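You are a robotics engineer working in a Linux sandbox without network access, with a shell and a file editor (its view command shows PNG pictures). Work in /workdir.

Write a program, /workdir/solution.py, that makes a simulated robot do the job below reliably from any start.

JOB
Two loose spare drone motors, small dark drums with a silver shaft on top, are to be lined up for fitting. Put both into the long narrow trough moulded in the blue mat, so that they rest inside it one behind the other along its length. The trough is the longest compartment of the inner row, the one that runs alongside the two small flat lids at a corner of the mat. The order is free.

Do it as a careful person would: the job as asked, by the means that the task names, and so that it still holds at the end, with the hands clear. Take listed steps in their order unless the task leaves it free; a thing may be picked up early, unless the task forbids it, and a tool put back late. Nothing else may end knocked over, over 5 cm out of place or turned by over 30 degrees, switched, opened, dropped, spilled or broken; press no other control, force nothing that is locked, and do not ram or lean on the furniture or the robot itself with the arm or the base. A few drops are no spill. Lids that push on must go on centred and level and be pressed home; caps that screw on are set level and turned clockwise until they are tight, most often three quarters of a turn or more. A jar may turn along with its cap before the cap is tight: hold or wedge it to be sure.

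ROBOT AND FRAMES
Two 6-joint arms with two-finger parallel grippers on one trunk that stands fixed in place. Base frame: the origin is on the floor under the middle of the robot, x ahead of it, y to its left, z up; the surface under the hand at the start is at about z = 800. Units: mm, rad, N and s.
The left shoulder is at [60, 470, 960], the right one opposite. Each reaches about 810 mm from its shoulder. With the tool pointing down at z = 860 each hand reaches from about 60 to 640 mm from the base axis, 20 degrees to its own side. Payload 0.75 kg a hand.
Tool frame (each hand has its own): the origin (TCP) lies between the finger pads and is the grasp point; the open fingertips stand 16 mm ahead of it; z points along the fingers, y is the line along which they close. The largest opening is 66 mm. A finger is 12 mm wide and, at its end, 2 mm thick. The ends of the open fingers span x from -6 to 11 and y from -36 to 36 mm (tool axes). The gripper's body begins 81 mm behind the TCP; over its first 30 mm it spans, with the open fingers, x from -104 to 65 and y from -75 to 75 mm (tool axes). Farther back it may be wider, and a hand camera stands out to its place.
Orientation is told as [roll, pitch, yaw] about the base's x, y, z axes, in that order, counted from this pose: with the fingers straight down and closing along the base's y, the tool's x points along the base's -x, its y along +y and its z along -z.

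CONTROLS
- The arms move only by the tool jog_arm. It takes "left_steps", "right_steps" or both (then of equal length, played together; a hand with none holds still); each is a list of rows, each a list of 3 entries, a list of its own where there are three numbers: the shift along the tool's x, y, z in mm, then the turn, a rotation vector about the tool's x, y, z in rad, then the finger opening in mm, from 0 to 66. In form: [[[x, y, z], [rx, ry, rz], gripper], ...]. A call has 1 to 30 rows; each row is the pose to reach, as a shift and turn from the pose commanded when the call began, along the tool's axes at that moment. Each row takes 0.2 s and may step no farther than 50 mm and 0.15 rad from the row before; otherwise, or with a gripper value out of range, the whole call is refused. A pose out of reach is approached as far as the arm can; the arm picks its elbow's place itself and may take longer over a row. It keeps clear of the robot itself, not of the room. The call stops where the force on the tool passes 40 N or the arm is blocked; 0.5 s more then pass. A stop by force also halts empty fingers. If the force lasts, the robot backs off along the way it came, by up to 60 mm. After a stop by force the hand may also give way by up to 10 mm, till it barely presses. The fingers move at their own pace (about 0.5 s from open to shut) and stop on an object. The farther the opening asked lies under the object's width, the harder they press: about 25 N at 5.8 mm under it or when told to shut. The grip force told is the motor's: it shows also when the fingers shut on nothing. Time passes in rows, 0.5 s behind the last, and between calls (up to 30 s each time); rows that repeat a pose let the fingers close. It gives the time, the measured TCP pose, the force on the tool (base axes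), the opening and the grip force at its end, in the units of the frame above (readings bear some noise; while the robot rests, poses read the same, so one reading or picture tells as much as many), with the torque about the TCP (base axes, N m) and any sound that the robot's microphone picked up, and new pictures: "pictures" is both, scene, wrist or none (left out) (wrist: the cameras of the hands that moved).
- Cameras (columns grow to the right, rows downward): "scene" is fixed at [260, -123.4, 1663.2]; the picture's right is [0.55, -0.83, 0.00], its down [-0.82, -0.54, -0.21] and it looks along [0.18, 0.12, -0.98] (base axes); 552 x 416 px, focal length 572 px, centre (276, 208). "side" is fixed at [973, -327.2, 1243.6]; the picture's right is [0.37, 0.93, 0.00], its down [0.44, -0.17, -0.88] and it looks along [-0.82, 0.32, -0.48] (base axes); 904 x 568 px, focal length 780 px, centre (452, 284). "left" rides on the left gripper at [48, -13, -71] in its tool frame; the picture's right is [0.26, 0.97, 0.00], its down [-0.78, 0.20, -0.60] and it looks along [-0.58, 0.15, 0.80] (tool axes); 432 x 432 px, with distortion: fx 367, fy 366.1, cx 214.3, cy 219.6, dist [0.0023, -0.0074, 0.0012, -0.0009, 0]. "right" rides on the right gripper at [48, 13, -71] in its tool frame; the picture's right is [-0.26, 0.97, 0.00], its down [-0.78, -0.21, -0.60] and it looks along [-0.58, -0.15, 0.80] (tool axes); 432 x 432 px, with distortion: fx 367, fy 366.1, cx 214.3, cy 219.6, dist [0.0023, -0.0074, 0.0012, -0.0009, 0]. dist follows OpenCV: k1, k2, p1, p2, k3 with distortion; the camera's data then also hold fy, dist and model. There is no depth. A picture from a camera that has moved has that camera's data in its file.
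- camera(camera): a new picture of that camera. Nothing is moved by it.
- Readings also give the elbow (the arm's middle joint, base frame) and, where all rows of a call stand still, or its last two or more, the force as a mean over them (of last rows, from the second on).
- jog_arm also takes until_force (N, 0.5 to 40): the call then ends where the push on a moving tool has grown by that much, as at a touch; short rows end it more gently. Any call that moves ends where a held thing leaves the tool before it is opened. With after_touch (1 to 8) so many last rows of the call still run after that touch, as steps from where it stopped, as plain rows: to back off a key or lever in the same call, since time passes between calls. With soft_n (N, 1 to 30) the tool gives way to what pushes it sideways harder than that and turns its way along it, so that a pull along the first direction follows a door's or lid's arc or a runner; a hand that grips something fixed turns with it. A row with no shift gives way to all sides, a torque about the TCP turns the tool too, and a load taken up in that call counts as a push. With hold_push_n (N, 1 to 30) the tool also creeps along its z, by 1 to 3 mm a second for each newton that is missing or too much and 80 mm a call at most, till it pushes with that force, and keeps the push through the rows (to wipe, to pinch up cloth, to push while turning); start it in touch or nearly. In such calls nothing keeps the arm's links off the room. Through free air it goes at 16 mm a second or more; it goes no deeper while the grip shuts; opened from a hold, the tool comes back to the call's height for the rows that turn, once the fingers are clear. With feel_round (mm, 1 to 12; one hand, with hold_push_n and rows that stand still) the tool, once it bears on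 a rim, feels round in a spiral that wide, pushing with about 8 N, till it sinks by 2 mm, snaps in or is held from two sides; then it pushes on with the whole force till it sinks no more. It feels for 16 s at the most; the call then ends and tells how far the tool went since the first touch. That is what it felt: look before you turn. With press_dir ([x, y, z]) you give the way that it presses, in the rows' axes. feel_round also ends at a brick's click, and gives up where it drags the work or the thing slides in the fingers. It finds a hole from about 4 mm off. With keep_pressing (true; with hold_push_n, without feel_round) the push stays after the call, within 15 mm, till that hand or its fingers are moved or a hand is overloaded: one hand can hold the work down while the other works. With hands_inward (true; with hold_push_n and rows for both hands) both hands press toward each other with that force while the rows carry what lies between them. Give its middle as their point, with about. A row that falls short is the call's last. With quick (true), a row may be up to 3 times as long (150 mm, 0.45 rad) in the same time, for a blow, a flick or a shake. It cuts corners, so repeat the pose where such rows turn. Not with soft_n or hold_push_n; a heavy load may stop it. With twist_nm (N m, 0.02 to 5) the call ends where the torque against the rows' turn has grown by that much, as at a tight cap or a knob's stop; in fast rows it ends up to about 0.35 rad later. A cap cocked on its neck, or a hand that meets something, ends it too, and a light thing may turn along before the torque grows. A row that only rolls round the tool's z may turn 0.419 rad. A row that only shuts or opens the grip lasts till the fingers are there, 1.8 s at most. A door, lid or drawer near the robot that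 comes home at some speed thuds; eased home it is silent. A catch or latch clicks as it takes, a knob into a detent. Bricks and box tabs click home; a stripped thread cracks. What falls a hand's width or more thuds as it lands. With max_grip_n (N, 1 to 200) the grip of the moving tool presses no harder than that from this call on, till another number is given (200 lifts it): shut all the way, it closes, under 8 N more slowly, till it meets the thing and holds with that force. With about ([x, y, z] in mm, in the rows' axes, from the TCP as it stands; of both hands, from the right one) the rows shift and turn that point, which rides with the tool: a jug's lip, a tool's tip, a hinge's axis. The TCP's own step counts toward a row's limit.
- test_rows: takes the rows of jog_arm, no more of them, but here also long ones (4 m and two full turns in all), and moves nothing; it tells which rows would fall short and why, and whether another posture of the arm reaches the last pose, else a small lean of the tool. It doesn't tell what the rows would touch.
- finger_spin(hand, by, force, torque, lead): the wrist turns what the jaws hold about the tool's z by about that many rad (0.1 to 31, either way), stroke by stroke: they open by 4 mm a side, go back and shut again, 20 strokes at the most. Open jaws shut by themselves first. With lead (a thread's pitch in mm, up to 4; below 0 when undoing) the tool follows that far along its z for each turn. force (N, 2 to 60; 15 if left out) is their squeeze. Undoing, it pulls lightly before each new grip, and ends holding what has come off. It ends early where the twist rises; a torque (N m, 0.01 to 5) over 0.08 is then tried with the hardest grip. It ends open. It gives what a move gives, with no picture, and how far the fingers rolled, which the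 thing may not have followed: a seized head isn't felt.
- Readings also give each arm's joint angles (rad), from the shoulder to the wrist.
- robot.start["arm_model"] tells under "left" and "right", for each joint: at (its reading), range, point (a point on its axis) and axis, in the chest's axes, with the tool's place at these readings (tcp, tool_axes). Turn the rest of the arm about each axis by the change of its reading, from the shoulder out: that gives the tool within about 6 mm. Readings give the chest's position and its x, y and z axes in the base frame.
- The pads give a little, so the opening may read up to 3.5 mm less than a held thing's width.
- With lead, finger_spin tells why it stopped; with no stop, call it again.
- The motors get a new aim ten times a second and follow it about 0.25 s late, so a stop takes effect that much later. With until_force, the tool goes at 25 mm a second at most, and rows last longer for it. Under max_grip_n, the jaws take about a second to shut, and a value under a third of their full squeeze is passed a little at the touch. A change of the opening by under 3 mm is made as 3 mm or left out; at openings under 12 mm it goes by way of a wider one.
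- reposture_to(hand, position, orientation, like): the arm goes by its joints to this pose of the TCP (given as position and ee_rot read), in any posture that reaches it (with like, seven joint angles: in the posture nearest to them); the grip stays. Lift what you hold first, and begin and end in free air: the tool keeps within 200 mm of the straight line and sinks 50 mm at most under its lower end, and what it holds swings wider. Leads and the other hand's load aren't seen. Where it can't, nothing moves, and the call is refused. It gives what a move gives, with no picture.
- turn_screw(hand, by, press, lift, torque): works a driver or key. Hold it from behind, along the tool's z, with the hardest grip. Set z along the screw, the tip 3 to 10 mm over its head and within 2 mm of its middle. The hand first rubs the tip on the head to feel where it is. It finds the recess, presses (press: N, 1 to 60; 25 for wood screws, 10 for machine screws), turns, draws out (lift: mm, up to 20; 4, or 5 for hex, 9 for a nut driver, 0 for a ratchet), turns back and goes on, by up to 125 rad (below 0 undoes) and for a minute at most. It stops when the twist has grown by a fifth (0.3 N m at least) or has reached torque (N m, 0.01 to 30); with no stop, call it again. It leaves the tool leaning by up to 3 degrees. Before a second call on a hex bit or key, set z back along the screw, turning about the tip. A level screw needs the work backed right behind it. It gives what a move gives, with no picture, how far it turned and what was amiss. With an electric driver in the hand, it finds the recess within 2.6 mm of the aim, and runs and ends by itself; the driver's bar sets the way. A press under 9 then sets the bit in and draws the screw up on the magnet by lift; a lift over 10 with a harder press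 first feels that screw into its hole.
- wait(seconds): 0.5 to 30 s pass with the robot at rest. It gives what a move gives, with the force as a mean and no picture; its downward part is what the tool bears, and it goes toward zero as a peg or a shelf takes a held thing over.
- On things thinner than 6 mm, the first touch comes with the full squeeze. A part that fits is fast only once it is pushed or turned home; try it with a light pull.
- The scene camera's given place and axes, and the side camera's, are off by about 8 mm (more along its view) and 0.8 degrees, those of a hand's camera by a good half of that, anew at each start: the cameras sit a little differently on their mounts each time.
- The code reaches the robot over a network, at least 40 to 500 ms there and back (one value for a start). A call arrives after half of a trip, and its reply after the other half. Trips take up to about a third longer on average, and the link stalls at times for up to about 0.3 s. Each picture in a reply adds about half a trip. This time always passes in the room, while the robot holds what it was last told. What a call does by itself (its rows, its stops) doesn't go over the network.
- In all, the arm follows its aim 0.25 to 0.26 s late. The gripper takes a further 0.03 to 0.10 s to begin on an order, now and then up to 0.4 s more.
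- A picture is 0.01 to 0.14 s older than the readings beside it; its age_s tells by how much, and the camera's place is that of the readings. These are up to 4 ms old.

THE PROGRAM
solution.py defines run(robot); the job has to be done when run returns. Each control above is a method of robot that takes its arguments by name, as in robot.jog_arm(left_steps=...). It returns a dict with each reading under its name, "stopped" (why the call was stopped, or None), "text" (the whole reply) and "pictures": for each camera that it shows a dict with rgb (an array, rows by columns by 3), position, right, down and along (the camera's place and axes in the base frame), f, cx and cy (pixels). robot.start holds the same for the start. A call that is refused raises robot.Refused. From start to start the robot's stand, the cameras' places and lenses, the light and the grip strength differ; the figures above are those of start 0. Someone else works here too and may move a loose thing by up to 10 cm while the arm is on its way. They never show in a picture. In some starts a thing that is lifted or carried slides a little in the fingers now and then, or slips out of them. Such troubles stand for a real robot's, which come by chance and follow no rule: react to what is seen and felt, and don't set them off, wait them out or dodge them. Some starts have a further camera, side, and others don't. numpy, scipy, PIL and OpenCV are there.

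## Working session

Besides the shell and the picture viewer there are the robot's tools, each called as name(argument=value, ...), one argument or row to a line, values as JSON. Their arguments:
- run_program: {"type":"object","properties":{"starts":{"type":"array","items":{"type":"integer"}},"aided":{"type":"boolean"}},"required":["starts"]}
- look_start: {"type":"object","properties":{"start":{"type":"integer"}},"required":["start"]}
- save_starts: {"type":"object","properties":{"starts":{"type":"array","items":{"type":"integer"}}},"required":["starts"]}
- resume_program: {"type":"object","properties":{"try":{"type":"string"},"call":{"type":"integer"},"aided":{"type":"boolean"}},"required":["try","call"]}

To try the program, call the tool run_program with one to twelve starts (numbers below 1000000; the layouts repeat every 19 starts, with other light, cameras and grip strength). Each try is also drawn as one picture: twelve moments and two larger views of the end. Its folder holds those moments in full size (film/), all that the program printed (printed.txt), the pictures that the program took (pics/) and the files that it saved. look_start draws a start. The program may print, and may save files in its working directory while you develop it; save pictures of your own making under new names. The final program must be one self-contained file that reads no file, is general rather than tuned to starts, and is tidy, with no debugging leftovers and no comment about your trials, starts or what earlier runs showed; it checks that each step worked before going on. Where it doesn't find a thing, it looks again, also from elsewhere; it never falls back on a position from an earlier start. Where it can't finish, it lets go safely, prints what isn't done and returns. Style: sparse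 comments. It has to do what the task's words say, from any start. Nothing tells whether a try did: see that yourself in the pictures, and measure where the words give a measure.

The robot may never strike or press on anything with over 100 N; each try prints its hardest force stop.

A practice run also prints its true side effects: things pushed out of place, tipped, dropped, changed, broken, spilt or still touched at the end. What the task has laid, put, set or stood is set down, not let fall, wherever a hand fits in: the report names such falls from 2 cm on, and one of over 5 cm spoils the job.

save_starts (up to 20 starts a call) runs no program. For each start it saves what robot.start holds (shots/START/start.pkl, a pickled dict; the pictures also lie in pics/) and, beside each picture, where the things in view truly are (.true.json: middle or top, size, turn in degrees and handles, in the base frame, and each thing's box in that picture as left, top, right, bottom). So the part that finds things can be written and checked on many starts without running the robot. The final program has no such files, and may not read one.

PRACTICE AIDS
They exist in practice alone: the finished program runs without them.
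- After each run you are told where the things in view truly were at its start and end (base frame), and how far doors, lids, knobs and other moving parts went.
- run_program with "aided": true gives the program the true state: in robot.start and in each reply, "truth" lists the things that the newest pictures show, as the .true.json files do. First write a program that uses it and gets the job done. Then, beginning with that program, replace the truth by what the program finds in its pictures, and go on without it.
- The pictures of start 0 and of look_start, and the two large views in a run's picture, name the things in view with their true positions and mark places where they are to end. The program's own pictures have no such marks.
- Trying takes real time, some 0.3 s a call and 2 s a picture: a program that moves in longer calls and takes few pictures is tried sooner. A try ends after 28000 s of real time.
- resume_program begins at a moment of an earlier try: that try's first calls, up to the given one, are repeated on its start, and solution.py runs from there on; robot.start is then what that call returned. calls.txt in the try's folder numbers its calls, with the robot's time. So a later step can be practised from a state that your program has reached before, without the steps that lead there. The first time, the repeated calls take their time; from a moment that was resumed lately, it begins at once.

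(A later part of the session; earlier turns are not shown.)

```bash
cd /workdir; ls; wc -l dev/p*.py; cat dev/p1_vision.py
```

```text
ba.pkl
dev
lay.py
m0.png
m1.png
ortho_scene.png
ortho_side.png
pics
runs
shots
solution.py
start0
  333 dev/p1_vision.py
  185 dev/p2_arm.py
  259 dev/p3_task.py
   38 dev/p9_debug.py
  815 total
"""Sets two drone motors into the long trough of the blue work mat.

Every camera is placed against the mat's moulded edges, so all aiming is done in the mat's
frame: origin under its middle, x toward the trough, y toward the lids' corner, z up (mm).
"""
from collections import namedtuple

import cv2
import numpy as np
from scipy.spatial.transform import Rotation

TABLE_Z = 800.0
MAT_HALF = np.array([152.5, 225.0])
FLOOR = 2.0
TROUGH_LOW, TROUGH_HIGH = np.array([70.7, 48.1]), np.array([107.8, 218.9])
TROUGH_X = (TROUGH_LOW[0] + TROUGH_HIGH[0]) / 2
BERTHS = (72.0, 130.0, 196.0)  # places along the trough that the lids' tabs don't overhang
DRUM_R, RIM_R, DRUM_H, SHAFT_H = 14.0, 13.6, 16.3, 31.0
TIP_Z = 16.0

RIDGE, OUTLINE, RIM, FOOT = range(4)
# axis square to the edge, place on it, height, side of the lighter face, kind, stretches
MAT_EDGES = (
    (0, 65.9, 6.0, 1, RIDGE, ((-160, 214),)),
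    (0, 70.7, 6.0, -1, RIDGE, ((52, 214), (-47, 41), (-138, -57), (-172, -147))),
    (0, 107.8, 5.9, 1, RIDGE, ((52, 80), (110, 154), (186, 214), (-47, 41), (-138, -57), (-172, -147))),
    (0, 113.6, 5.9, -1, RIDGE, ((-8, 70), (-172, -41))),
    (0, 144.8, 5.9, 1, RIDGE, ((-8, 70), (-172, -41))),
    (0, 110.8, 8.5, 1, RIDGE, ((110, 144), (185, 219))),
    (0, 103.8, 8.5, 1, RIDGE, ((91, 100), (166, 175))),
    (0, -146.2, 3.0, -1, RIDGE, ((-170, 212),)),
    (1, 218.9, 5.5, 1, RIDGE, ((74, 104),)),
    (1, 219.7, 2.5, 1, RIDGE, ((-138, 60),)),
    (1, 48.1, 5.7, -1, RIDGE, ((74, 99),)),
    (1, 43.4, 5.7, 1, RIDGE, ((74, 99),)),
    (1, -51.2, 5.9, -1, RIDGE, ((74, 105),)),
    (1, -54.9, 5.9, 1, RIDGE, ((74, 105),)),
    (1, -141.4, 5.9, -1, RIDGE, ((74, 105),)),
    (1, -145.1, 5.9, 1, RIDGE, ((74, 105),)),
    (1, -175.5, 6.0, -1, RIDGE, ((-138, 58), (74, 105), (117, 142))),
    (1, -180.9, 6.0, 1, RIDGE, ((-138, 65),)),
    (1, 150.4, 8.5, 1, RIDGE, ((115, 150),)),
    (1, 147.7, 8.5, -1, RIDGE, ((115, 150),)),
    (1, 74.7, 8.5, 1, RIDGE, ((116, 143),)),
    (1, -11.0, 5.9, -1, RIDGE, ((117, 142),)),
    (1, -39.1, 5.9, 1, RIDGE, ((117, 142),)),
    (0, 152.5, 6.6, -1, OUTLINE, ((-215, 70),)),
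    (0, 153.5, 9.6, -1, OUTLINE, ((78, 144), (154, 219))),
    (0, -152.5, 3.2, 1, OUTLINE, ((-170, 215),)),
    (1, 225.0, 3.5, -1, OUTLINE, ((-143, 60),)),
    (1, 225.0, 6.1, -1, OUTLINE, ((70, 108),)),
    (1, 224.8, 7.3, -1, OUTLINE, ((116, 150),)),
    (1, -225.0, 7.1, 1, OUTLINE, ((-143, 143),)),
)

Fit = namedtuple("Fit", "camera count share points")
norm = np.linalg.norm
inv = np.linalg.inv


def rot(vector):
    return Rotation.from_rotvec(vector).as_matrix()


def rotvec(matrix):
    return Rotation.from_matrix(matrix).as_rotvec()


def frame(axes=np.eye(3), place=(0, 0, 0)):
    pose = np.eye(4)
    pose[:3, :3], pose[:3, 3] = axes, place
    return pose


def apply(pose, points):
    return np.asarray(points) @ pose[:3, :3].T + pose[:3, 3]


def nudge(pose, pivot, change):
    """Turns a pose about the pivot by change[:3] and shifts it by change[3:]."""
    turn = rot(change[:3])
    return frame(turn, pivot - turn @ pivot + change[3:]) @ pose


def spread(turn, shift):
    return np.r_[np.broadcast_to(turn, 3), np.broadcast_to(shift, 3)].astype(float)


# An edge model has a row for each point: place, tangent, way to the lighter side, kind.

def segment(start, end, light, kind, pitch=1.0):
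    start, end = np.array(start, float), np.array(end, float)
    length = norm(end - start)
    rest = np.r_[(end - start) / length, light, kind]
    return np.array([np.r_[p, rest] for p in np.linspace(start, end, int(length / pitch) + 1)])


MAT_POINTS = np.vstack([
    segment(*[((at, t, z), (t, at, z))[axis] for t in stretch], np.eye(3)[axis] * side, kind)
    for axis, at, z, side, kind, stretches in MAT_EDGES for stretch in stretches])


def mat_model(eye):
    model = MAT_POINTS.copy()
    faces_eye = ((eye - model[:, :3]) * model[:, 6:9]).sum(1) < 0
    model[faces_eye & (model[:, 9] == OUTLINE), 2] = 0.3
    return model


def finger_model(gap):
    parts = []
    for side in (-1, 1):
        y = side * gap / 2
        parts += [
            segment((-4.3, y, TIP_Z), (4.3, y, TIP_Z), (0, -side, 1), OUTLINE, 0.4),
            segment((-5.2, y, TIP_Z - 1), (-9, y, TIP_Z - 20), (-1, -side, 0), OUTLINE, 0.4),
            segment((4.6, y + side, TIP_Z - 1), (9.5, y + side * 7.3, TIP_Z - 20), (1, side, 0), OUTLINE, 0.4)]
    return np.vstack(parts)


def motor_model(eye):
    """The drum's visible rims, with the origin in the middle of its top."""
    rows = []
    for angle in np.linspace(0, 2 * np.pi, 120, endpoint=False):
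        out = np.array([np.cos(angle), np.sin(angle), 0])
        along = np.array([-out[1], out[0], 0])
        near = out @ eye > DRUM_R + 0.15 * eye[2]
        if near:
            rows.append(np.r_[out * RIM_R, along, -out, RIM])
        elif out @ eye < DRUM_R:
            rows.append(np.r_[out * RIM_R, along, out, OUTLINE])
    return np.array(rows)


def sample(image, pixels):
    pixels = np.asarray(pixels, np.float32)
    grid = pixels.reshape(-1, pixels.shape[-2], 2)
    return cv2.remap(image, grid, None, cv2.INTER_LINEAR, borderValue=0).reshape(pixels.shape[:-1])


class Picture:
    def __init__(self, data):
        self.f = np.array([data["f"], data.get("fy", data["f"])], float)
        self.centre = np.array([data["cx"], data["cy"]], float)
        axes = np.array([data["right"], data["down"], data["along"]], float).T
        self.told = frame(Rotation.from_matrix(axes).as_matrix(), data["position"])
        self.rgb = np.ascontiguousarray(data["rgb"][..., :3])
        self.size = np.array(self.rgb.shape[1::-1])
        if data.get("dist") is not None:
            lens = np.array([[self.f[0], 0, self.centre[0]], [0, self.f[1], self.centre[1]], [0, 0, 1]])
            maps = cv2.initUndistortRectifyMap(lens, np.asarray(data["dist"], float), None, lens,
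                                               self.rgb.shape[1::-1], cv2.CV_32FC1)
            self.rgb = cv2.remap(self.rgb, *maps, cv2.INTER_LINEAR, borderMode=cv2.BORDER_REPLICATE)
        red, green, blue = cv2.split(cv2.GaussianBlur(self.rgb.astype(np.float32), (0, 0), 0.8))
        tint = blue - red
        bluish = (tint > 30) & (tint > 0.3 * blue) & (green > 0.45 * blue)
        level = float(np.percentile(tint[bluish], 60)) if bluish.any() else 100.0
        self.blue = (bluish & (tint > 0.45 * level)).astype(np.float32)
        self.grey = ((tint < 0.3 * blue + 4) & (tint < 0.45 * level)).astype(np.float32)
        light = np.log(green + blue + 20)
        self.channels = (light, tint / (2 * level), np.log(red + 30) / 3, light / 3)
        self.distances = {}

    def project(self, camera, points):
        local = (points - camera[:3, 3]) @ camera[:3, :3]
        return local[..., :2] / np.maximum(local[..., 2:], 1e-3) * self.f + self.centre

    def inside(self, pixels, margin=0):
        return ((pixels > margin) & (pixels < self.size - 1 - margin)).all(-1)

    def in_view(self, camera, model, spacing, margin):
        """Evenly spaced model points with their pixels, normals in the picture and kinds."""
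        points = model[:, :3]
        pixels = self.project(camera, points)
        along = self.project(camera, points + model[:, 3:6]) - pixels
        normals = along[:, ::-1] * (1, -1) / (norm(along, axis=1, keepdims=True) + 1e-9)
        normals *= np.sign(((self.project(camera, points + model[:, 6:9]) - pixels) * normals).sum(1))[:, None]
        steps = np.minimum(norm(np.diff(pixels, axis=0, prepend=0), axis=1) / spacing, 1)
        keep = (np.diff(np.floor(np.cumsum(steps)), prepend=-1) > 0) & self.inside(pixels, margin)
        keep &= (points - camera[:3, 3]) @ camera[:3, 2] > 10
        return points[keep], pixels[keep], normals[keep], model[keep, 9].astype(int)

    def jacobian(self, camera, points, pivot):
        pixels = self.project(camera, points)
        return np.stack([(self.project(nudge(camera, pivot, step), points) - pixels) / step.max()
                         for step in np.diag(spread(1e-4, 1e-2))], -1)

    def edge_distances(self, kind):
        """Distance to the nearest edge of this kind, for each of 16 directions."""
        if kind not in self.distances:
            gx, gy = (cv2.Sobel(self.channels[kind], -1, *order) / 8 for order in ((1, 0), (0, 1)))
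            strength = np.hypot(gx, gy)
            allowed, least = np.ones(strength.shape, bool), 0.025
            if kind == RIDGE:
                allowed = cv2.erode(self.blue, np.ones((5, 5))) > 0
                least = max(0.006, 3 * np.median(strength[allowed])) if allowed.any() else 1
            edges = cv2.Canny((gx * 1e4).astype(np.int16), (gy * 1e4).astype(np.int16),
                              least * 0.7e4, least * 1.2e4, L2gradient=True) > 0
            self.distances[kind] = np.minimum(100, [cv2.distanceTransform(
                (~(edges & allowed & (gx * np.cos(a) + gy * np.sin(a) > 0.92 * strength))).astype(np.uint8),
                cv2.DIST_L2, 3) for a in np.arange(16) * np.pi / 8])
        return self.distances[kind]

    def search(self, camera, model, pivot, sigma):
        """Annealed random search for changes of the camera that lay the model on edges."""
        random = np.random.default_rng(0)
        points, pixels, normals, kinds = self.in_view(camera, model, 6, -40)
        if len(points) < 6:
            return []
        few = random.permutation(len(points))[:260]
        points, pixels, normals, kinds = points[few], pixels[few], normals[few], kinds[few]
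        used, slot = np.unique(kinds, return_inverse=True)
        maps = np.concatenate([self.edge_distances(kind) for kind in used])
        layer = np.rint(np.arctan2(normals[:, 1], normals[:, 0]) * 8 / np.pi).astype(int) % 16 + 16 * slot
        jacobian = self.jacobian(camera, points, pivot) * sigma
        across = np.einsum("pi,pij->pj", normals, jacobian)
        gains, modes = np.linalg.eigh(across.T @ across / len(points))
        gains = np.sqrt(np.abs(gains) + 1e-9)
        trials = random.standard_normal((4000, 6))
        for slack in (8, 6, 4.5, 3.3, 2.5, 2, 1.5):
            moved = pixels + (trials @ jacobian.reshape(-1, 6).T).reshape(len(trials), -1, 2)
            column, row = np.moveaxis(np.clip(np.rint(moved), 0, self.size - 1).astype(int), -1, 0)
            scores = (self.inside(moved) / (1 + (maps[layer, row, column] / slack) ** 2)).mean(1)
            ranked = trials[np.argsort(0.004 * (trials ** 2).sum(1) - scores)[:700]]
            best = []
            while len(ranked) and len(best) < 40:
                best.append(ranked[0])
                ranked = ranked[norm((ranked - ranked[0]) @ modes * gains, axis=1) > 0.6 * slack]
            trials = np.repeat(best, 50, axis=0)
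            jitter = random.standard_normal(trials.shape) * np.minimum(0.5, 0.35 * slack / gains)
            trials = np.vstack([best, trials + jitter @ modes.T])
        return [trial * sigma for trial in best[:5]]

    def match(self, camera, model, reach):
        """Looks for each model point's edge along its normal."""
        points, pixels, normals, kinds = self.in_view(camera, model, 3, 3)
        offsets = np.arange(-reach - 3, reach + 3.1, 0.5)
        line = pixels[:, None] + offsets[:, None] * normals[:, None]
        if not len(points):
            return points, pixels, normals, kinds > 0, kinds > 0
        values = np.choose(kinds[:, None], [sample(channel, line) for channel in self.channels])
        blue, inside = sample(self.blue, line) > 0.5, self.inside(line)
        high, low = blue[:, 12:], blue[:, :-12]
        valid = np.choose(kinds[:, None], [high & low, high & ~low, ~high, high]) & inside[:, 12:] & inside[:, :-12]
        slope, offsets = (values[:, 8:-4] - values[:, 4:-8]) / 2, offsets[7:-7]
        before, here, after = slope[:, :-2], slope[:, 1:-1], slope[:, 2:]
        peaks = here * ((here >= before) & (here >= after) & valid[:, 1:-1])
        at = np.arange(len(points)), (peaks * (1 - 0.4 * (offsets / reach) ** 2)).argmax(1)
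        curve = np.minimum(before[at] - 2 * here[at] + after[at], -1e-6)
        offset = offsets[at[1]] + np.clip((before[at] - after[at]) / curve / 4, -0.5, 0.5)
        found = peaks[at] > np.where(kinds == RIDGE, 0.006, 0.02)
        shown = (kinds == RIM) | blue[:, -1] & (blue[:, 0] | (kinds != RIDGE))
        return points, pixels + offset[:, None] * normals, normals, found, shown

    def refine(self, camera, model, pivot, sigma, change):
        for reach in (5, 3, 2.5, 2):
            points, targets, normals, found, shown = self.match(nudge(camera, pivot, change), model, reach)
            for _ in range(3):
                trial = nudge(camera, pivot, change)
                misses = ((targets - self.project(trial, points)) * normals).sum(1)
                rows = np.einsum("pi,pij->pj", normals, self.jacobian(trial, points, pivot + change[3:]))
                weights = 0.25 * found / (1 + (3 * misses / reach) ** 2)
                change = change + np.linalg.solve(rows.T * weights @ rows + np.diag(sigma ** -2),
                                                  rows.T @ (weights * misses) - change / sigma ** 2)
        good = found & (np.abs(misses) < 1.2)
        result = Fit(nudge(camera, pivot, change), int(good.sum()),
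                     good.sum() / max(1, (shown | good).sum()), points[good])
        return result.count * np.sqrt(result.share) - 0.7 * ((change / sigma) ** 2).sum(), result

    def fit(self, camera, model, pivot, sigma):
        """The camera's pose in the model's frame, from a guess that is good to about sigma."""
        pivot = np.asarray(pivot, float)
        starts = [np.zeros(6)] + self.search(camera, model, pivot, sigma)
        return max((self.refine(camera, model, pivot, sigma, start) for start in starts), key=lambda r: r[0])[1]


def find_mat(picture):
    """The mat's pose in the base frame and the camera's pose in the mat's, or None."""
    cell, cells = 5.0, 300
    ticks = (np.arange(cells) - cells // 2) * cell
    grid = np.stack([*np.meshgrid(ticks, ticks, indexing="ij"), np.full((cells, cells), 4.0)], -1)
    votes = 1.3 * picture.blue - 0.3
    box = tuple(int(n) | 1 for n in 2 * MAT_HALF[::-1] / cell)
    best = -np.inf, None
    for yaw in np.radians(np.arange(-90, 90, 2)):
        plan = frame(rot([0, 0, yaw]), (450, 0, TABLE_Z))
        cover = cv2.blur(sample(votes, picture.project(picture.told, apply(plan, grid))), box)
        peak = np.unravel_index(cover.argmax(), cover.shape)
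        if cover[peak] > best[0]:
            best = cover[peak], plan @ frame(place=(*grid[peak][:2], 0))
    fits = []
    for mat in (best[1], best[1] @ frame(rot([0, 0, np.pi]))):
        camera = inv(mat) @ picture.told
        fits.append((mat, picture.fit(camera, mat_model(camera[:3, 3]), (0, 0, 0), spread(0.02, (6, 6, 12)))))
    (_, worse), (mat, fit) = sorted(fits, key=lambda pair: pair[1].count)
    if fit.count < 150 or fit.share < 0.5 or fit.count < 1.15 * worse.count:
        return None
    seen = picture.told @ inv(fit.camera)
    mat = frame(rot([0, 0, np.arctan2(seen[1, 0], seen[0, 0])]), (*seen[:2, 3], TABLE_Z))
    return mat, fit.camera


def fit_motor(picture, camera, guess, sigma):
    """Refines the pose of a motor's top; the camera and the result share one frame."""
    local = inv(guess) @ camera
    fit = picture.fit(local, motor_model(local[:3, 3]), (0, 0, 0), sigma)
    return camera @ inv(fit.camera), fit


def spot_motors(picture, camera):
    """Tops of standing motors, best first: grey discs with a light hub and rim round dark spoked gaps."""
    reach = MAT_HALF + 25
    grid = np.stack(np.meshgrid(*[np.arange(-r, r) for r in reach], [FLOOR + DRUM_H], indexing="ij"), -1)[:, :, 0]
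    pixels = picture.project(camera, grid)
    radius = np.hypot(*np.mgrid[-21:22, -21:22])

    def mean(image, inner, outer):
        kernel = ((radius >= inner) & (radius <= outer)).astype(np.float32)
        return cv2.filter2D(image, -1, kernel / kernel.sum())

    grey, blue, red = (sample(image, pixels) for image in (picture.grey, picture.blue, 3 * picture.channels[RIM]))
    disc, ring, gaps = mean(grey, 0, 12), mean(blue, 16, 21), mean(red, 6, 10.5)
    hub, rim = mean(red, 0, 4.5) - gaps, mean(red, 12, 13.5) - gaps
    grain = mean(np.abs(red - cv2.GaussianBlur(red, (0, 0), 2)), 5, 10)
    likeness = ring + np.minimum(hub, 0.3) + 3 * np.minimum(grain, 0.2)
    roundness = (disc + 0.5 * ring) * (disc > 0.75) * (ring > 0.35)
    found = []
    while roundness.max() > 0:
        peak = np.unravel_index(roundness.argmax(), roundness.shape)
        if likeness[peak] > 1.05 and rim[peak] > -0.55:
            found.append((likeness[peak], grid[peak]))
        roundness[norm(grid - grid[peak], axis=-1) < 22] = 0
    return [top for _, top in sorted(found, key=lambda pair: -pair[0])]
```

```bash
cd /workdir; cat dev/p2_arm.py
```

```text
class Trouble(Exception):
    """A step didn't work out."""


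def attitude(heading, lean):
    """Fingers down, leaning out toward the heading, closing level and square to it."""
    return rot([0, 0, heading]) @ rot([0, -lean, 0]) @ np.diag([-1.0, 1, -1])


def blend(start, end, part):
    turn = rot(part * rotvec(end[:3, :3] @ start[:3, :3].T))
    return frame(turn @ start[:3, :3], start[:3, 3] + part * (end[:3, 3] - start[:3, 3]))


def shifted(pose, shift):
    return frame(place=shift) @ pose


def backed(pose, distance):
    return pose @ frame(place=(0, 0, -distance))


class Arm:
    """Moves one arm in the frame of its readings, making up for the friction in its joints."""

    def __init__(self, robot, side):
        self.robot, self.side = robot, side
        self.reply = start = robot.start
        model = start["arm_model"][side]
        chest = frame(np.array(start["chest axes"], float).T, start["chest position"])
        axes = np.array(model["axis"], float) @ chest[:3, :3].T
        self.used = norm(axes, axis=1) > 0.5
        self.axes = axes[self.used] / norm(axes[self.used], axis=1, keepdims=True)
        self.pivots = apply(chest, model["point"])[self.used]
        self.rest = np.array(model["at"])[self.used]
        self.rest_tool = chest @ frame(Rotation.from_matrix(np.transpose(model["tool_axes"])).as_matrix(), model["tcp"])
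        self.shoulder = self.pivots[1]
        self.span = norm(self.pivots[2] - self.pivots[1]) + norm(self.pivots[4] - self.pivots[2])
        self.hand_length = norm(self.rest_tool[:3, 3] - self.pivots[4])
        # how far each joint's command leads it while it turns down (first row) and up
        self.lead = np.array([[-3, -26, -9, -3, -20, -3], [3, 4, 11, 3, -6, 3]]) / 1000
        self.opening = self.read("finger_gap")
        self.aim = self.pose()

    def read(self, name):
        return self.reply[f"{self.side}_{name}"]

    def pose(self):
        turn = Rotation.from_euler("xyz", self.read("ee_rot")).as_matrix()
        return frame(turn @ attitude(0, 0), self.read("position"))

    def forward(self, angles):
        chain, pivots, axes = np.eye(4), [], []
        for pivot, axis, angle in zip(self.pivots, self.axes, angles - self.rest):
            pivots.append(apply(chain, pivot))
            axes.append(chain[:3, :3] @ axis)
            chain = chain @ nudge(np.eye(4), pivot, np.r_[axis * angle, 0, 0, 0])
        tool = chain @ self.rest_tool
        return tool, np.hstack([np.cross(axes, tool[:3, 3] - pivots), axes]).T

    def inverse(self, goal, angles=None):
        angles = np.array(self.read("joint angles"))[self.used] if angles is None else angles
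        for _ in range(40):
            tool, jacobian = self.forward(angles)
            miss = np.r_[goal[:3, 3] - tool[:3, 3], rotvec(goal[:3, :3] @ tool[:3, :3].T)]
            step = np.linalg.lstsq(jacobian, miss, rcond=None)[0]
            angles = angles + step / max(1, np.abs(step).max() / 0.2)
            if np.abs(step).max() < 1e-5:
                return angles
        raise Trouble("a pose is out of reach")

    def send(self, aims, look=False, **options):
        local = [inv(self.aim) @ aim for aim in aims]
        rows = [[pose[:3, 3].tolist(), rotvec(pose[:3, :3]).tolist(), float(self.opening)] for pose in local]
        self.reply = self.robot.jog_arm(**{f"{self.side}_steps": rows}, pictures="wrist" if look else "none", **options)
        self.aim = aims[-1]
        if self.reply["stopped"]:
            self.aim = self.forward(self.inverse(self.pose()) + self.lead.mean(0))[0]
            raise Trouble(f"the {self.side} arm was stopped: {self.reply['stopped']}")

    def move(self, goals, pace, look=False):
        """Goes straight from goal to goal, by about pace mm a row and easing into the last."""
        here = self.pose()
        first = angles = self.inverse(here)
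        lead = self.inverse(self.aim, angles) - angles
        aims, way = [], np.zeros(6)
        for goal in goals:
            rows = int(np.ceil(max(norm(goal[:3, 3] - here[:3, 3]) / pace,
                                   norm(rotvec(here[:3, :3].T @ goal[:3, :3])) / 0.08, 1)))
            parts = np.arange(1, rows + 1) / rows
            if goal is goals[-1]:
                parts = np.r_[parts[:-1], 1 - 0.4 / rows, 1 - 0.1 / rows, 1]
            for part in parts:
                after = self.inverse(blend(here, goal, part), angles)
                turns = np.abs(after - angles) > 3e-4
                way = np.where(turns, np.sign(after - angles), way)
                lead = np.where(way > 0, np.maximum(lead, self.lead[1]), lead)
                lead = np.where(way < 0, np.minimum(lead, self.lead[0]), lead)
                angles = after
                aims.append(self.forward(angles + lead)[0])
            here = goal
        for at in range(0, len(aims), 30):
            self.send(aims[at:at + 30], look and at + 30 >= len(aims))
        reached = self.inverse(self.pose())
        for row, sign in enumerate((-1, 1)):
            learnt = (way == sign) & (sign * (reached - first) > 0.006)
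            self.lead[row] += learnt * 0.5 * (angles + lead - reached - self.lead[row])

    def grip(self, opening, look=False):
        self.opening = opening
        self.send([self.aim] * 3, look)

    def park(self):
        here = self.pose()
        rest = frame(attitude(0, 0), (300, np.copysign(370, self.shoulder[1]), TABLE_Z + 220))
        if norm(rest[:3, 3] - here[:3, 3]) > 20:
            rise = [backed(here, 50), shifted(backed(here, 50), (0, 0, 40))] if here[2, 3] < TABLE_Z + 100 else []
            self.move(rise + [rest], 30)


class Hand:
    """Guides an arm in the mat's frame by what its camera shows."""

    def __init__(self, robot, side):
        self.arm = Arm(robot, side)
        self.mat = None
        self.mount = None
        self.offset, self.twist = np.zeros(3), np.eye(3)
        self.placed = False
        self.picture = None

    def tool(self):
        read = inv(self.mat) @ self.arm.pose()
        return frame(read[:3, :3] @ self.twist, read[:3, 3] + self.offset)

    def as_read(self, tool):
        return self.mat @ frame(tool[:3, :3] @ self.twist.T, tool[:3, 3] - self.offset)

    def camera(self):
        return self.tool() @ self.mount

    def stretch(self, tool):
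        """The share of its full length that the arm needs for this pose."""
        wrist = backed(self.as_read(tool), self.arm.hand_length)[:3, 3]
        return norm(wrist - self.arm.shoulder) / self.arm.span

    def go(self, *tools, pace=25, look=True):
        self.arm.move([self.as_read(tool) for tool in tools], pace, look)
        return look and self.look()

    def look(self):
        """Corrects the tool's pose from the newest picture; tells whether the mat was made out."""
        self.picture = picture = Picture(self.arm.reply["pictures"][self.arm.side])
        if self.mount is None and not self.find_fingers():
            return False
        guess = self.camera()
        for sigma in (spread(0.015, 3), spread(0.05, 11))[not self.placed:]:
            fit = picture.fit(guess, mat_model(guess[:3, 3]), self.tool()[:3, 3], sigma)
            needed = 80 if sigma[0] < 0.02 else 220
            if fit.count >= needed and fit.share > 0.75:
                tool, read = fit.camera @ inv(self.mount), inv(self.mat) @ self.arm.pose()
                self.offset, self.twist = tool[:3, 3] - read[:3, 3], read[:3, :3].T @ tool[:3, :3]
                self.placed = True
                return True
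        return False

    def find_fingers(self):
        guess = inv(self.arm.pose()) @ self.picture.told
        fit = self.picture.fit(guess, finger_model(self.arm.read("finger_gap")), (0, 0, TIP_Z), spread(0.005, 6))
        if fit.share > 0.8 and min((fit.points[:, 1] > 0).sum(), (fit.points[:, 1] < 0).sum()) >= 40:
            self.mount = fit.camera
        return self.mount is not None

    def measure(self, guess, sigma):
        """The pose of the motor's top near the guess, or None."""
        top, fit = fit_motor(self.picture, self.camera(), guess, sigma)
        rim = 2 * np.pi * RIM_R * self.picture.f[0] / norm(fit.camera[:3, 3]) / 3
        return top if fit.count > max(12, 0.3 * rim) and fit.share > 0.6 else None

    def motors_in_view(self):
        tops = [self.measure(frame(place=top), spread(1e-3, (3, 3, 1.5)))
                for top in spot_motors(self.picture, self.camera())]
        return [top[:3, 3] for top in tops if top is not None]
```

```bash
cd /workdir; cat dev/p3_task.py; cat dev/p9_debug.py; cat dev/build.sh; cat dev/dbg.py
```

```text
OPEN, RELEASE = 48.0, 41.0
TIP_HEIGHT = 9.5
CARRY_HEIGHT = 14.0
Plan = namedtuple("Plan", "hand top lean heading berth berth_heading route")


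def grasp_pose(top, heading, lean):
    """The tool's pose with the fingers' middle line crossing the drum's axis just behind the tips."""
    axes = attitude(heading, lean)
    crossing = top + (0, 0, TIP_HEIGHT + 4 * np.cos(lean) - FLOOR - DRUM_H)
    return frame(axes, crossing - (TIP_Z - 4) * axes[:, 2])


def berth_top(berth):
    return np.array([TROUGH_X, berth, FLOOR + DRUM_H])


def in_trough(top, slack=1.5):
    """Whether the foot of the motor with this top lies between the walls."""
    return bool(np.all(top[:2] > TROUGH_LOW + 13 - slack) and np.all(top[:2] < TROUGH_HIGH - 13 + slack))


def clearance(tools, opening, others, loaded=False):
    """The least room between the hand, at any of these poses, and the other motors."""
    balls = [(x, side * y, TIP_Z - depth, 1) for depth in range(0, 50, 7) for side in (-1, 1)
             for x in (-5 - 0.2 * depth, 0, 5 + 0.25 * depth) for y in (opening / 2, opening / 2 + 1 + 0.33 * depth)]
    balls = np.array(balls + [(48, y, -71, 16) for y in (-13, 13)] + [(0, 0, TIP_Z - 4, DRUM_R + 2)] * loaded)
    points = np.array([apply(tool, balls[:, :3]) for tool in tools])
    room = np.inf
    for top in others:
        out = norm(points[..., :2] - top[:2], axis=-1)
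        for radius, height in ((DRUM_R, DRUM_H), (3, SHAFT_H)):
            gap = np.hypot(np.maximum(out - radius, 0), np.maximum(points[..., 2] - FLOOR - height, 0))
            room = min(room, (gap - balls[:, 3]).min())
    return room


def find_route(hand, start, end, others):
    """A way from one grasp pose to another: low and round the other motor if it can be, else over it."""
    along = (end - start)[:2, 3]
    aside = np.array([-along[1], along[0], 0]) / max(norm(along), 1)
    for height in (CARRY_HEIGHT, SHAFT_H + 9):
        first, last = shifted(start, (0, 0, height)), shifted(end, (0, 0, height))
        for detour in (0, 25, -25, 50, -50, 75, -75):
            for part in (0.5, 0.25, 0.75)[:3 if detour else 1]:
                via = shifted(blend(first, last, part), detour * aside)
                if hand.stretch(via) > 0.975 or via[0, 3] > TROUGH_X + 20:
                    continue
                way = [blend(a, b, t) for a, b in ((first, via), (via, last)) for t in np.linspace(0, 1, 10)]
                if clearance(way, 2 * DRUM_R, others, loaded=True) > 7:
                    return [first] + [via] * bool(detour) + [last]
    return None


class Job:
    def __init__(self, robot):
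        self.robot = robot
        self.hands = [Hand(robot, side) for side in ("left", "right")]
        self.active = None
        self.motors = []

    def clear_hands(self):
        for hand in sorted(self.hands, key=lambda hand: hand.arm.pose()[2, 3]):
            hand.arm.park()
        self.active = None

    def survey(self):
        """Finds the mat and the motors with the arms out of the way."""
        self.clear_hands()
        picture = Picture(self.robot.camera(camera="scene")["pictures"]["scene"])
        found = find_mat(picture)
        if found is None:
            raise Trouble("the mat isn't to be seen")
        mat, camera = found
        for hand in self.hands:
            if hand.mat is None or norm(apply(inv(hand.mat) @ mat, berth_top(130)) - berth_top(130)) > 8:
                hand.mat, hand.placed = mat, False
        self.motors = spot_motors(picture, camera)[:2]
        print("motors at", [top[:2].round().tolist() for top in self.motors])

    def shoulder_heading(self, hand, top):
        away = top - apply(inv(hand.mat), hand.arm.shoulder)
        return np.arctan2(away[1], away[0])

    def plan(self, tops):
        """The hand, motor, berth and wrist attitude that need the least lean and leave room."""
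        options = []
        for hand in self.hands:
            for top in tops:
                others = [other for other in self.motors if norm(other - top) > 20]
                for berth in BERTHS:
                    if all(norm(other - berth_top(berth)) > 46 for other in others):
                        options += self.options(hand, top, berth, others)
        for _, hand, top, lean, heading, berth, berth_heading, others in sorted(options, key=lambda o: o[0]):
            start, end = grasp_pose(top, heading, lean), grasp_pose(berth_top(berth), berth_heading, lean)
            route = find_route(hand, start, end, others)
            if route:
                return Plan(hand, top, lean, heading, berth, berth_heading, route)
        raise Trouble("no hand can get at the motor")

    def options(self, hand, top, berth, others):
        def usable(place, heading, lean, opening):
            tool = grasp_pose(place, heading, lean)
            return hand.stretch(tool) < 0.96 and clearance([backed(tool, d) for d in (0, 12, 25, 40)], opening, others) > 4

        wanted = self.shoulder_heading(hand, berth_top(berth))
        square = np.pi * np.round(wanted / np.pi)
        wanted = square + np.clip(wanted - square, -0.42, 0.42)
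        natural = self.shoulder_heading(hand, top)
        turns = [turn for turn in np.radians([0, 15, -15, 30, -30, 45, -45, 60, -60, 80, -80])
                 if abs(wanted + turn - natural) < 1.6]
        for lean in np.radians(np.arange(16, 39, 2)):
            berth_heading = next((wanted + turn for turn in np.radians([0, 12, -12, 24, -24])
                                  if usable(berth_top(berth), wanted + turn, lean, RELEASE)), None)
            turn = berth_heading is not None and next((t for t in turns if usable(top, wanted + t, lean, OPEN)), False)
            if turn is not False:
                cost = np.degrees(lean + 0.1 * abs(turn)) + 0.03 * norm(top - berth_top(berth))
                cost += 10 * (hand is not self.active)
                return [(cost, hand, top, lean, wanted + turn, berth, berth_heading, others)]
        return []

    def take_up(self, hand):
        """Brings a hand over the mat and has it learn where its fingers and the mat truly are."""
        if self.active is hand:
            return
        self.clear_hands()
        self.active = hand
        hand.arm.opening = OPEN
        for x, y, z in ((-45, 125, 135), (-70, 70, 150), (-60, 160, 120), (-30, 20, 130)):
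            heading = 0.4 * self.shoulder_heading(hand, np.array([x, y, z]))
            tool = frame(attitude(heading, 0.15), (x, y, z))
            if hand.stretch(tool) < 0.975 and hand.go(tool, pace=30):
                return
        raise Trouble(f"the {hand.arm.side} hand can't make out the mat")

    def note(self, top):
        self.motors = [top] + [other for other in self.motors if norm(other - top) > 20][:1]

    def track(self, hand, top):
        """Where the hand's camera now sees the motor that was at top."""
        pose = hand.measure(frame(place=top), spread(1e-3, (4, 4, 2)))
        if pose is None:
            self.motors = [other for other in self.motors if norm(other - top) > 20]
            for other in hand.motors_in_view():
                self.note(other)
            raise Trouble("the motor isn't where it was")
        self.note(pose[:3, 3])
        return pose[:3, 3]

    def pick(self, plan):
        hand, top = plan.hand, plan.top
        hand.arm.opening = OPEN
        for distance in (90, 48, 14, 0, 0, 0, 0):
            goal = backed(grasp_pose(top, plan.heading, plan.lean), distance)
            hand.go(goal, pace=25 if distance > 40 else 10)
            top = self.track(hand, top)
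            miss = grasp_pose(top, plan.heading, plan.lean)[:3, 3] - hand.tool()[:3, 3]
            print("pick", distance, top.round(1), miss.round(1))
            if distance == 0 and norm(miss[:2]) < 1.8 and abs(miss[2]) < 1.2:
                break
        else:
            if norm(miss) > 3.5:
                raise Trouble("the fingers won't settle round the motor")
        held = inv(hand.tool()) @ frame(place=top)
        hand.arm.grip(0)
        self.motors = self.motors[1:]
        self.check_grip(hand)
        return held

    def check_grip(self, hand):
        if not 2 * DRUM_R - 6 < hand.arm.read("finger_gap") < 2 * DRUM_R + 4:
            raise Trouble("the motor isn't in the fingers")

    def watch_load(self, hand, held):
        """The held motor's pose in the tool's frame, seen anew as it may have slid."""
        self.check_grip(hand)
        for sigma in (spread((0.05, 0.05, 1e-3), 2), spread((0.25, 0.25, 1e-3), 5)):
            top = hand.measure(hand.tool() @ held, sigma)
            if top is not None:
                return inv(hand.tool()) @ top
        raise Trouble("the held motor can't be made out")

    def place(self, plan, held):
        hand = plan.hand
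        hand.go(shifted(hand.tool(), (0, 0, plan.route[0][2, 3] - hand.tool()[2, 3])), pace=8)
        held = self.watch_load(hand, held)
        fixed = hand.go(*plan.route[1:], pace=15)
        level = attitude(plan.berth_heading, plan.lean)
        seat = np.array([TROUGH_X, plan.berth, FLOOR])
        for _ in range(10):
            held = self.watch_load(hand, held)
            if not fixed:
                raise Trouble("the trough can't be made out")
            top = hand.tool() @ held
            miss = apply(top, (0, 0, -DRUM_H)) - seat
            centred = abs(miss[0]) < 1.8 and abs(miss[1]) < 4
            print("place", miss.round(1), np.degrees(top[:2, 2]).round(1))
            if miss[2] < 1.2 and in_trough(seat + miss, 0):
                break
            height = -1.0 if centred and miss[2] < 9 else 7.0
            foot = level @ apply(held, (0, 0, -DRUM_H))
            fixed = hand.go(frame(level, seat + (0, 0, height) - foot), pace=5)
        else:
            raise Trouble("the motor won't go into the trough")
        hand.arm.grip(RELEASE)
        hand.go(backed(hand.tool(), 20), backed(hand.tool(), 60), pace=10)
        self.note(top[:3, 3])
        top = self.track(hand, top[:3, 3])
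        print("set down at", top.round(1))

    def recover(self):
        """Puts down what the working hand holds, opens it and draws it back."""
        hand = self.active
        if hand is None or not hand.placed:
            return
        if hand.arm.opening == 0:
            if hand.arm.read("finger_gap") > 4:
                tool = hand.tool()
                low = TIP_HEIGHT - apply(tool, (0, 0, TIP_Z))[2]
                hand.go(shifted(tool, (0, 0, min(low, 0))), pace=5, look=False)
            hand.arm.grip(OPEN)
        if hand.tool()[2, 3] < 70:
            hand.go(backed(hand.tool(), 60), pace=12, look=False)

    def step(self):
        """Does the next thing that needs doing; tells whether the job is seen to be done."""
        loose = [top for top in self.motors if not in_trough(top)]
        if len(self.motors) < 2 or not loose:
            self.survey()
            loose = [top for top in self.motors if not in_trough(top, 2.5)]
            if not loose:
                if len(self.motors) < 2:
                    raise Trouble("a motor is missing")
                return True
        self.take_up(self.plan(loose).hand)
        plan = self.plan(loose)
        if plan.hand is self.active:
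            print("plan", plan.hand.arm.side, plan.top.round(), np.degrees([plan.lean, plan.heading, plan.berth_heading]).round(), plan.berth, len(plan.route))
            self.place(plan, self.pick(plan))
        return False


def run(robot):
    job = Job(robot)
    for _ in range(14):
        try:
            if job.step():
                print("Both motors rest in the trough.")
                return
        except (Trouble, robot.Refused) as trouble:
            print("trouble:", trouble)
            try:
                job.recover()
            except (Trouble, robot.Refused) as trouble:
                print("trouble:", trouble)
    job.clear_hands()
    print(f"Not done: {sum(in_trough(top) for top in job.motors)} of 2 motors are in the trough.")


import pickle as _pickle
_LOG = []
class _Rec:
    def __init__(s, robot):
        s.r = robot; s.start = robot.start; s.Refused = robot.Refused; _LOG.append(('start', None, robot.start))
    def __getattr__(s, name):
        def f(**kw):
            out = getattr(s.r, name)(**kw); _LOG.append((name, kw, out)); return out
        return f
_LOOKS = []
_move = Arm.move
def _m(s, goals, pace, look=False):
    p0 = s.pose()[:3, 3]
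    _move(s, goals, pace, look)
    print(f'   #{len(_LOG)-1} t{s.reply["time_s"]} {s.side} by', (goals[-1][:3, 3]-p0).round(1), 'miss', (s.pose()[:3, 3]-goals[-1][:3, 3]).round(1), 'F', s.read('ft_force'), 'gap', s.read('finger_gap'), s.read('grip_force'))
Arm.move = _m
_look = Hand.look
def _l(s):
    ok = _look(s)
    print('      look', ok, 'offset', s.offset.round(1), 'twist', np.degrees(rotvec(s.twist)).round(1), 'tool', s.tool()[:3, 3].round(1))
    if s.mount is not None: _LOOKS.append(dict(call=len(_LOG)-1, side=s.arm.side, camera=s.camera(), mount=s.mount, mat=s.mat, ok=ok, tops=[]))
    return ok
Hand.look = _l
_meas = Hand.measure
def _me(s, guess, sigma):
    out = _meas(s, guess, sigma)
    _LOOKS[-1]['tops'].append((guess, sigma, out))
    return out
Hand.measure = _me
_run = run
def run(robot):
    np.set_printoptions(suppress=True, linewidth=200)
    try:
        _run(_Rec(robot))
    finally:
        _pickle.dump((_LOG, _LOOKS), open('log.pkl', 'wb'))
cd /workdir; cat dev/p1_vision.py dev/p2_arm.py dev/p3_task.py > dev/core.py; cp dev/core.py solution.py
[ "$1" = final ] || cat dev/p9_debug.py >> solution.py
python3 -c "import ast;ast.parse(open('solution.py').read())"
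import pickle,glob,json,time,sys
import numpy as np, cv2
np.set_printoptions(precision=1,suppress=True,linewidth=200)
def truth(s):
    T=[]
    for f in glob.glob(f'shots/{s}/pics/*.true.json'): T+=json.load(open(f))['things']
    return T
def overlay(pic,camera,model,scale=1,im=None):
    if im is None: im=cv2.resize(pic.rgb,None,fx=scale,fy=scale,interpolation=cv2.INTER_CUBIC)
    P,tg,n,ok,seen=pic.match(camera,model,2)
    for p,o in zip(pic.project(camera,P),ok):
        cv2.circle(im,tuple(np.int32(((p+.5)*scale-.5)*8)),5,(255,255,0) if o else (255,0,0),-1,cv2.LINE_AA,3)
    return im
def tile(ims,cols,name):
    h=max(i.shape[0] for i in ims);w=max(i.shape[1] for i in ims)
    W=np.zeros((h*((len(ims)+cols-1)//cols),w*cols,3),np.uint8)
    for k,i in enumerate(ims): W[k//cols*h:k//cols*h+i.shape[0],k%cols*w:k%cols*w+i.shape[1]]=i
    cv2.imwrite(name,W[...,::-1])
```

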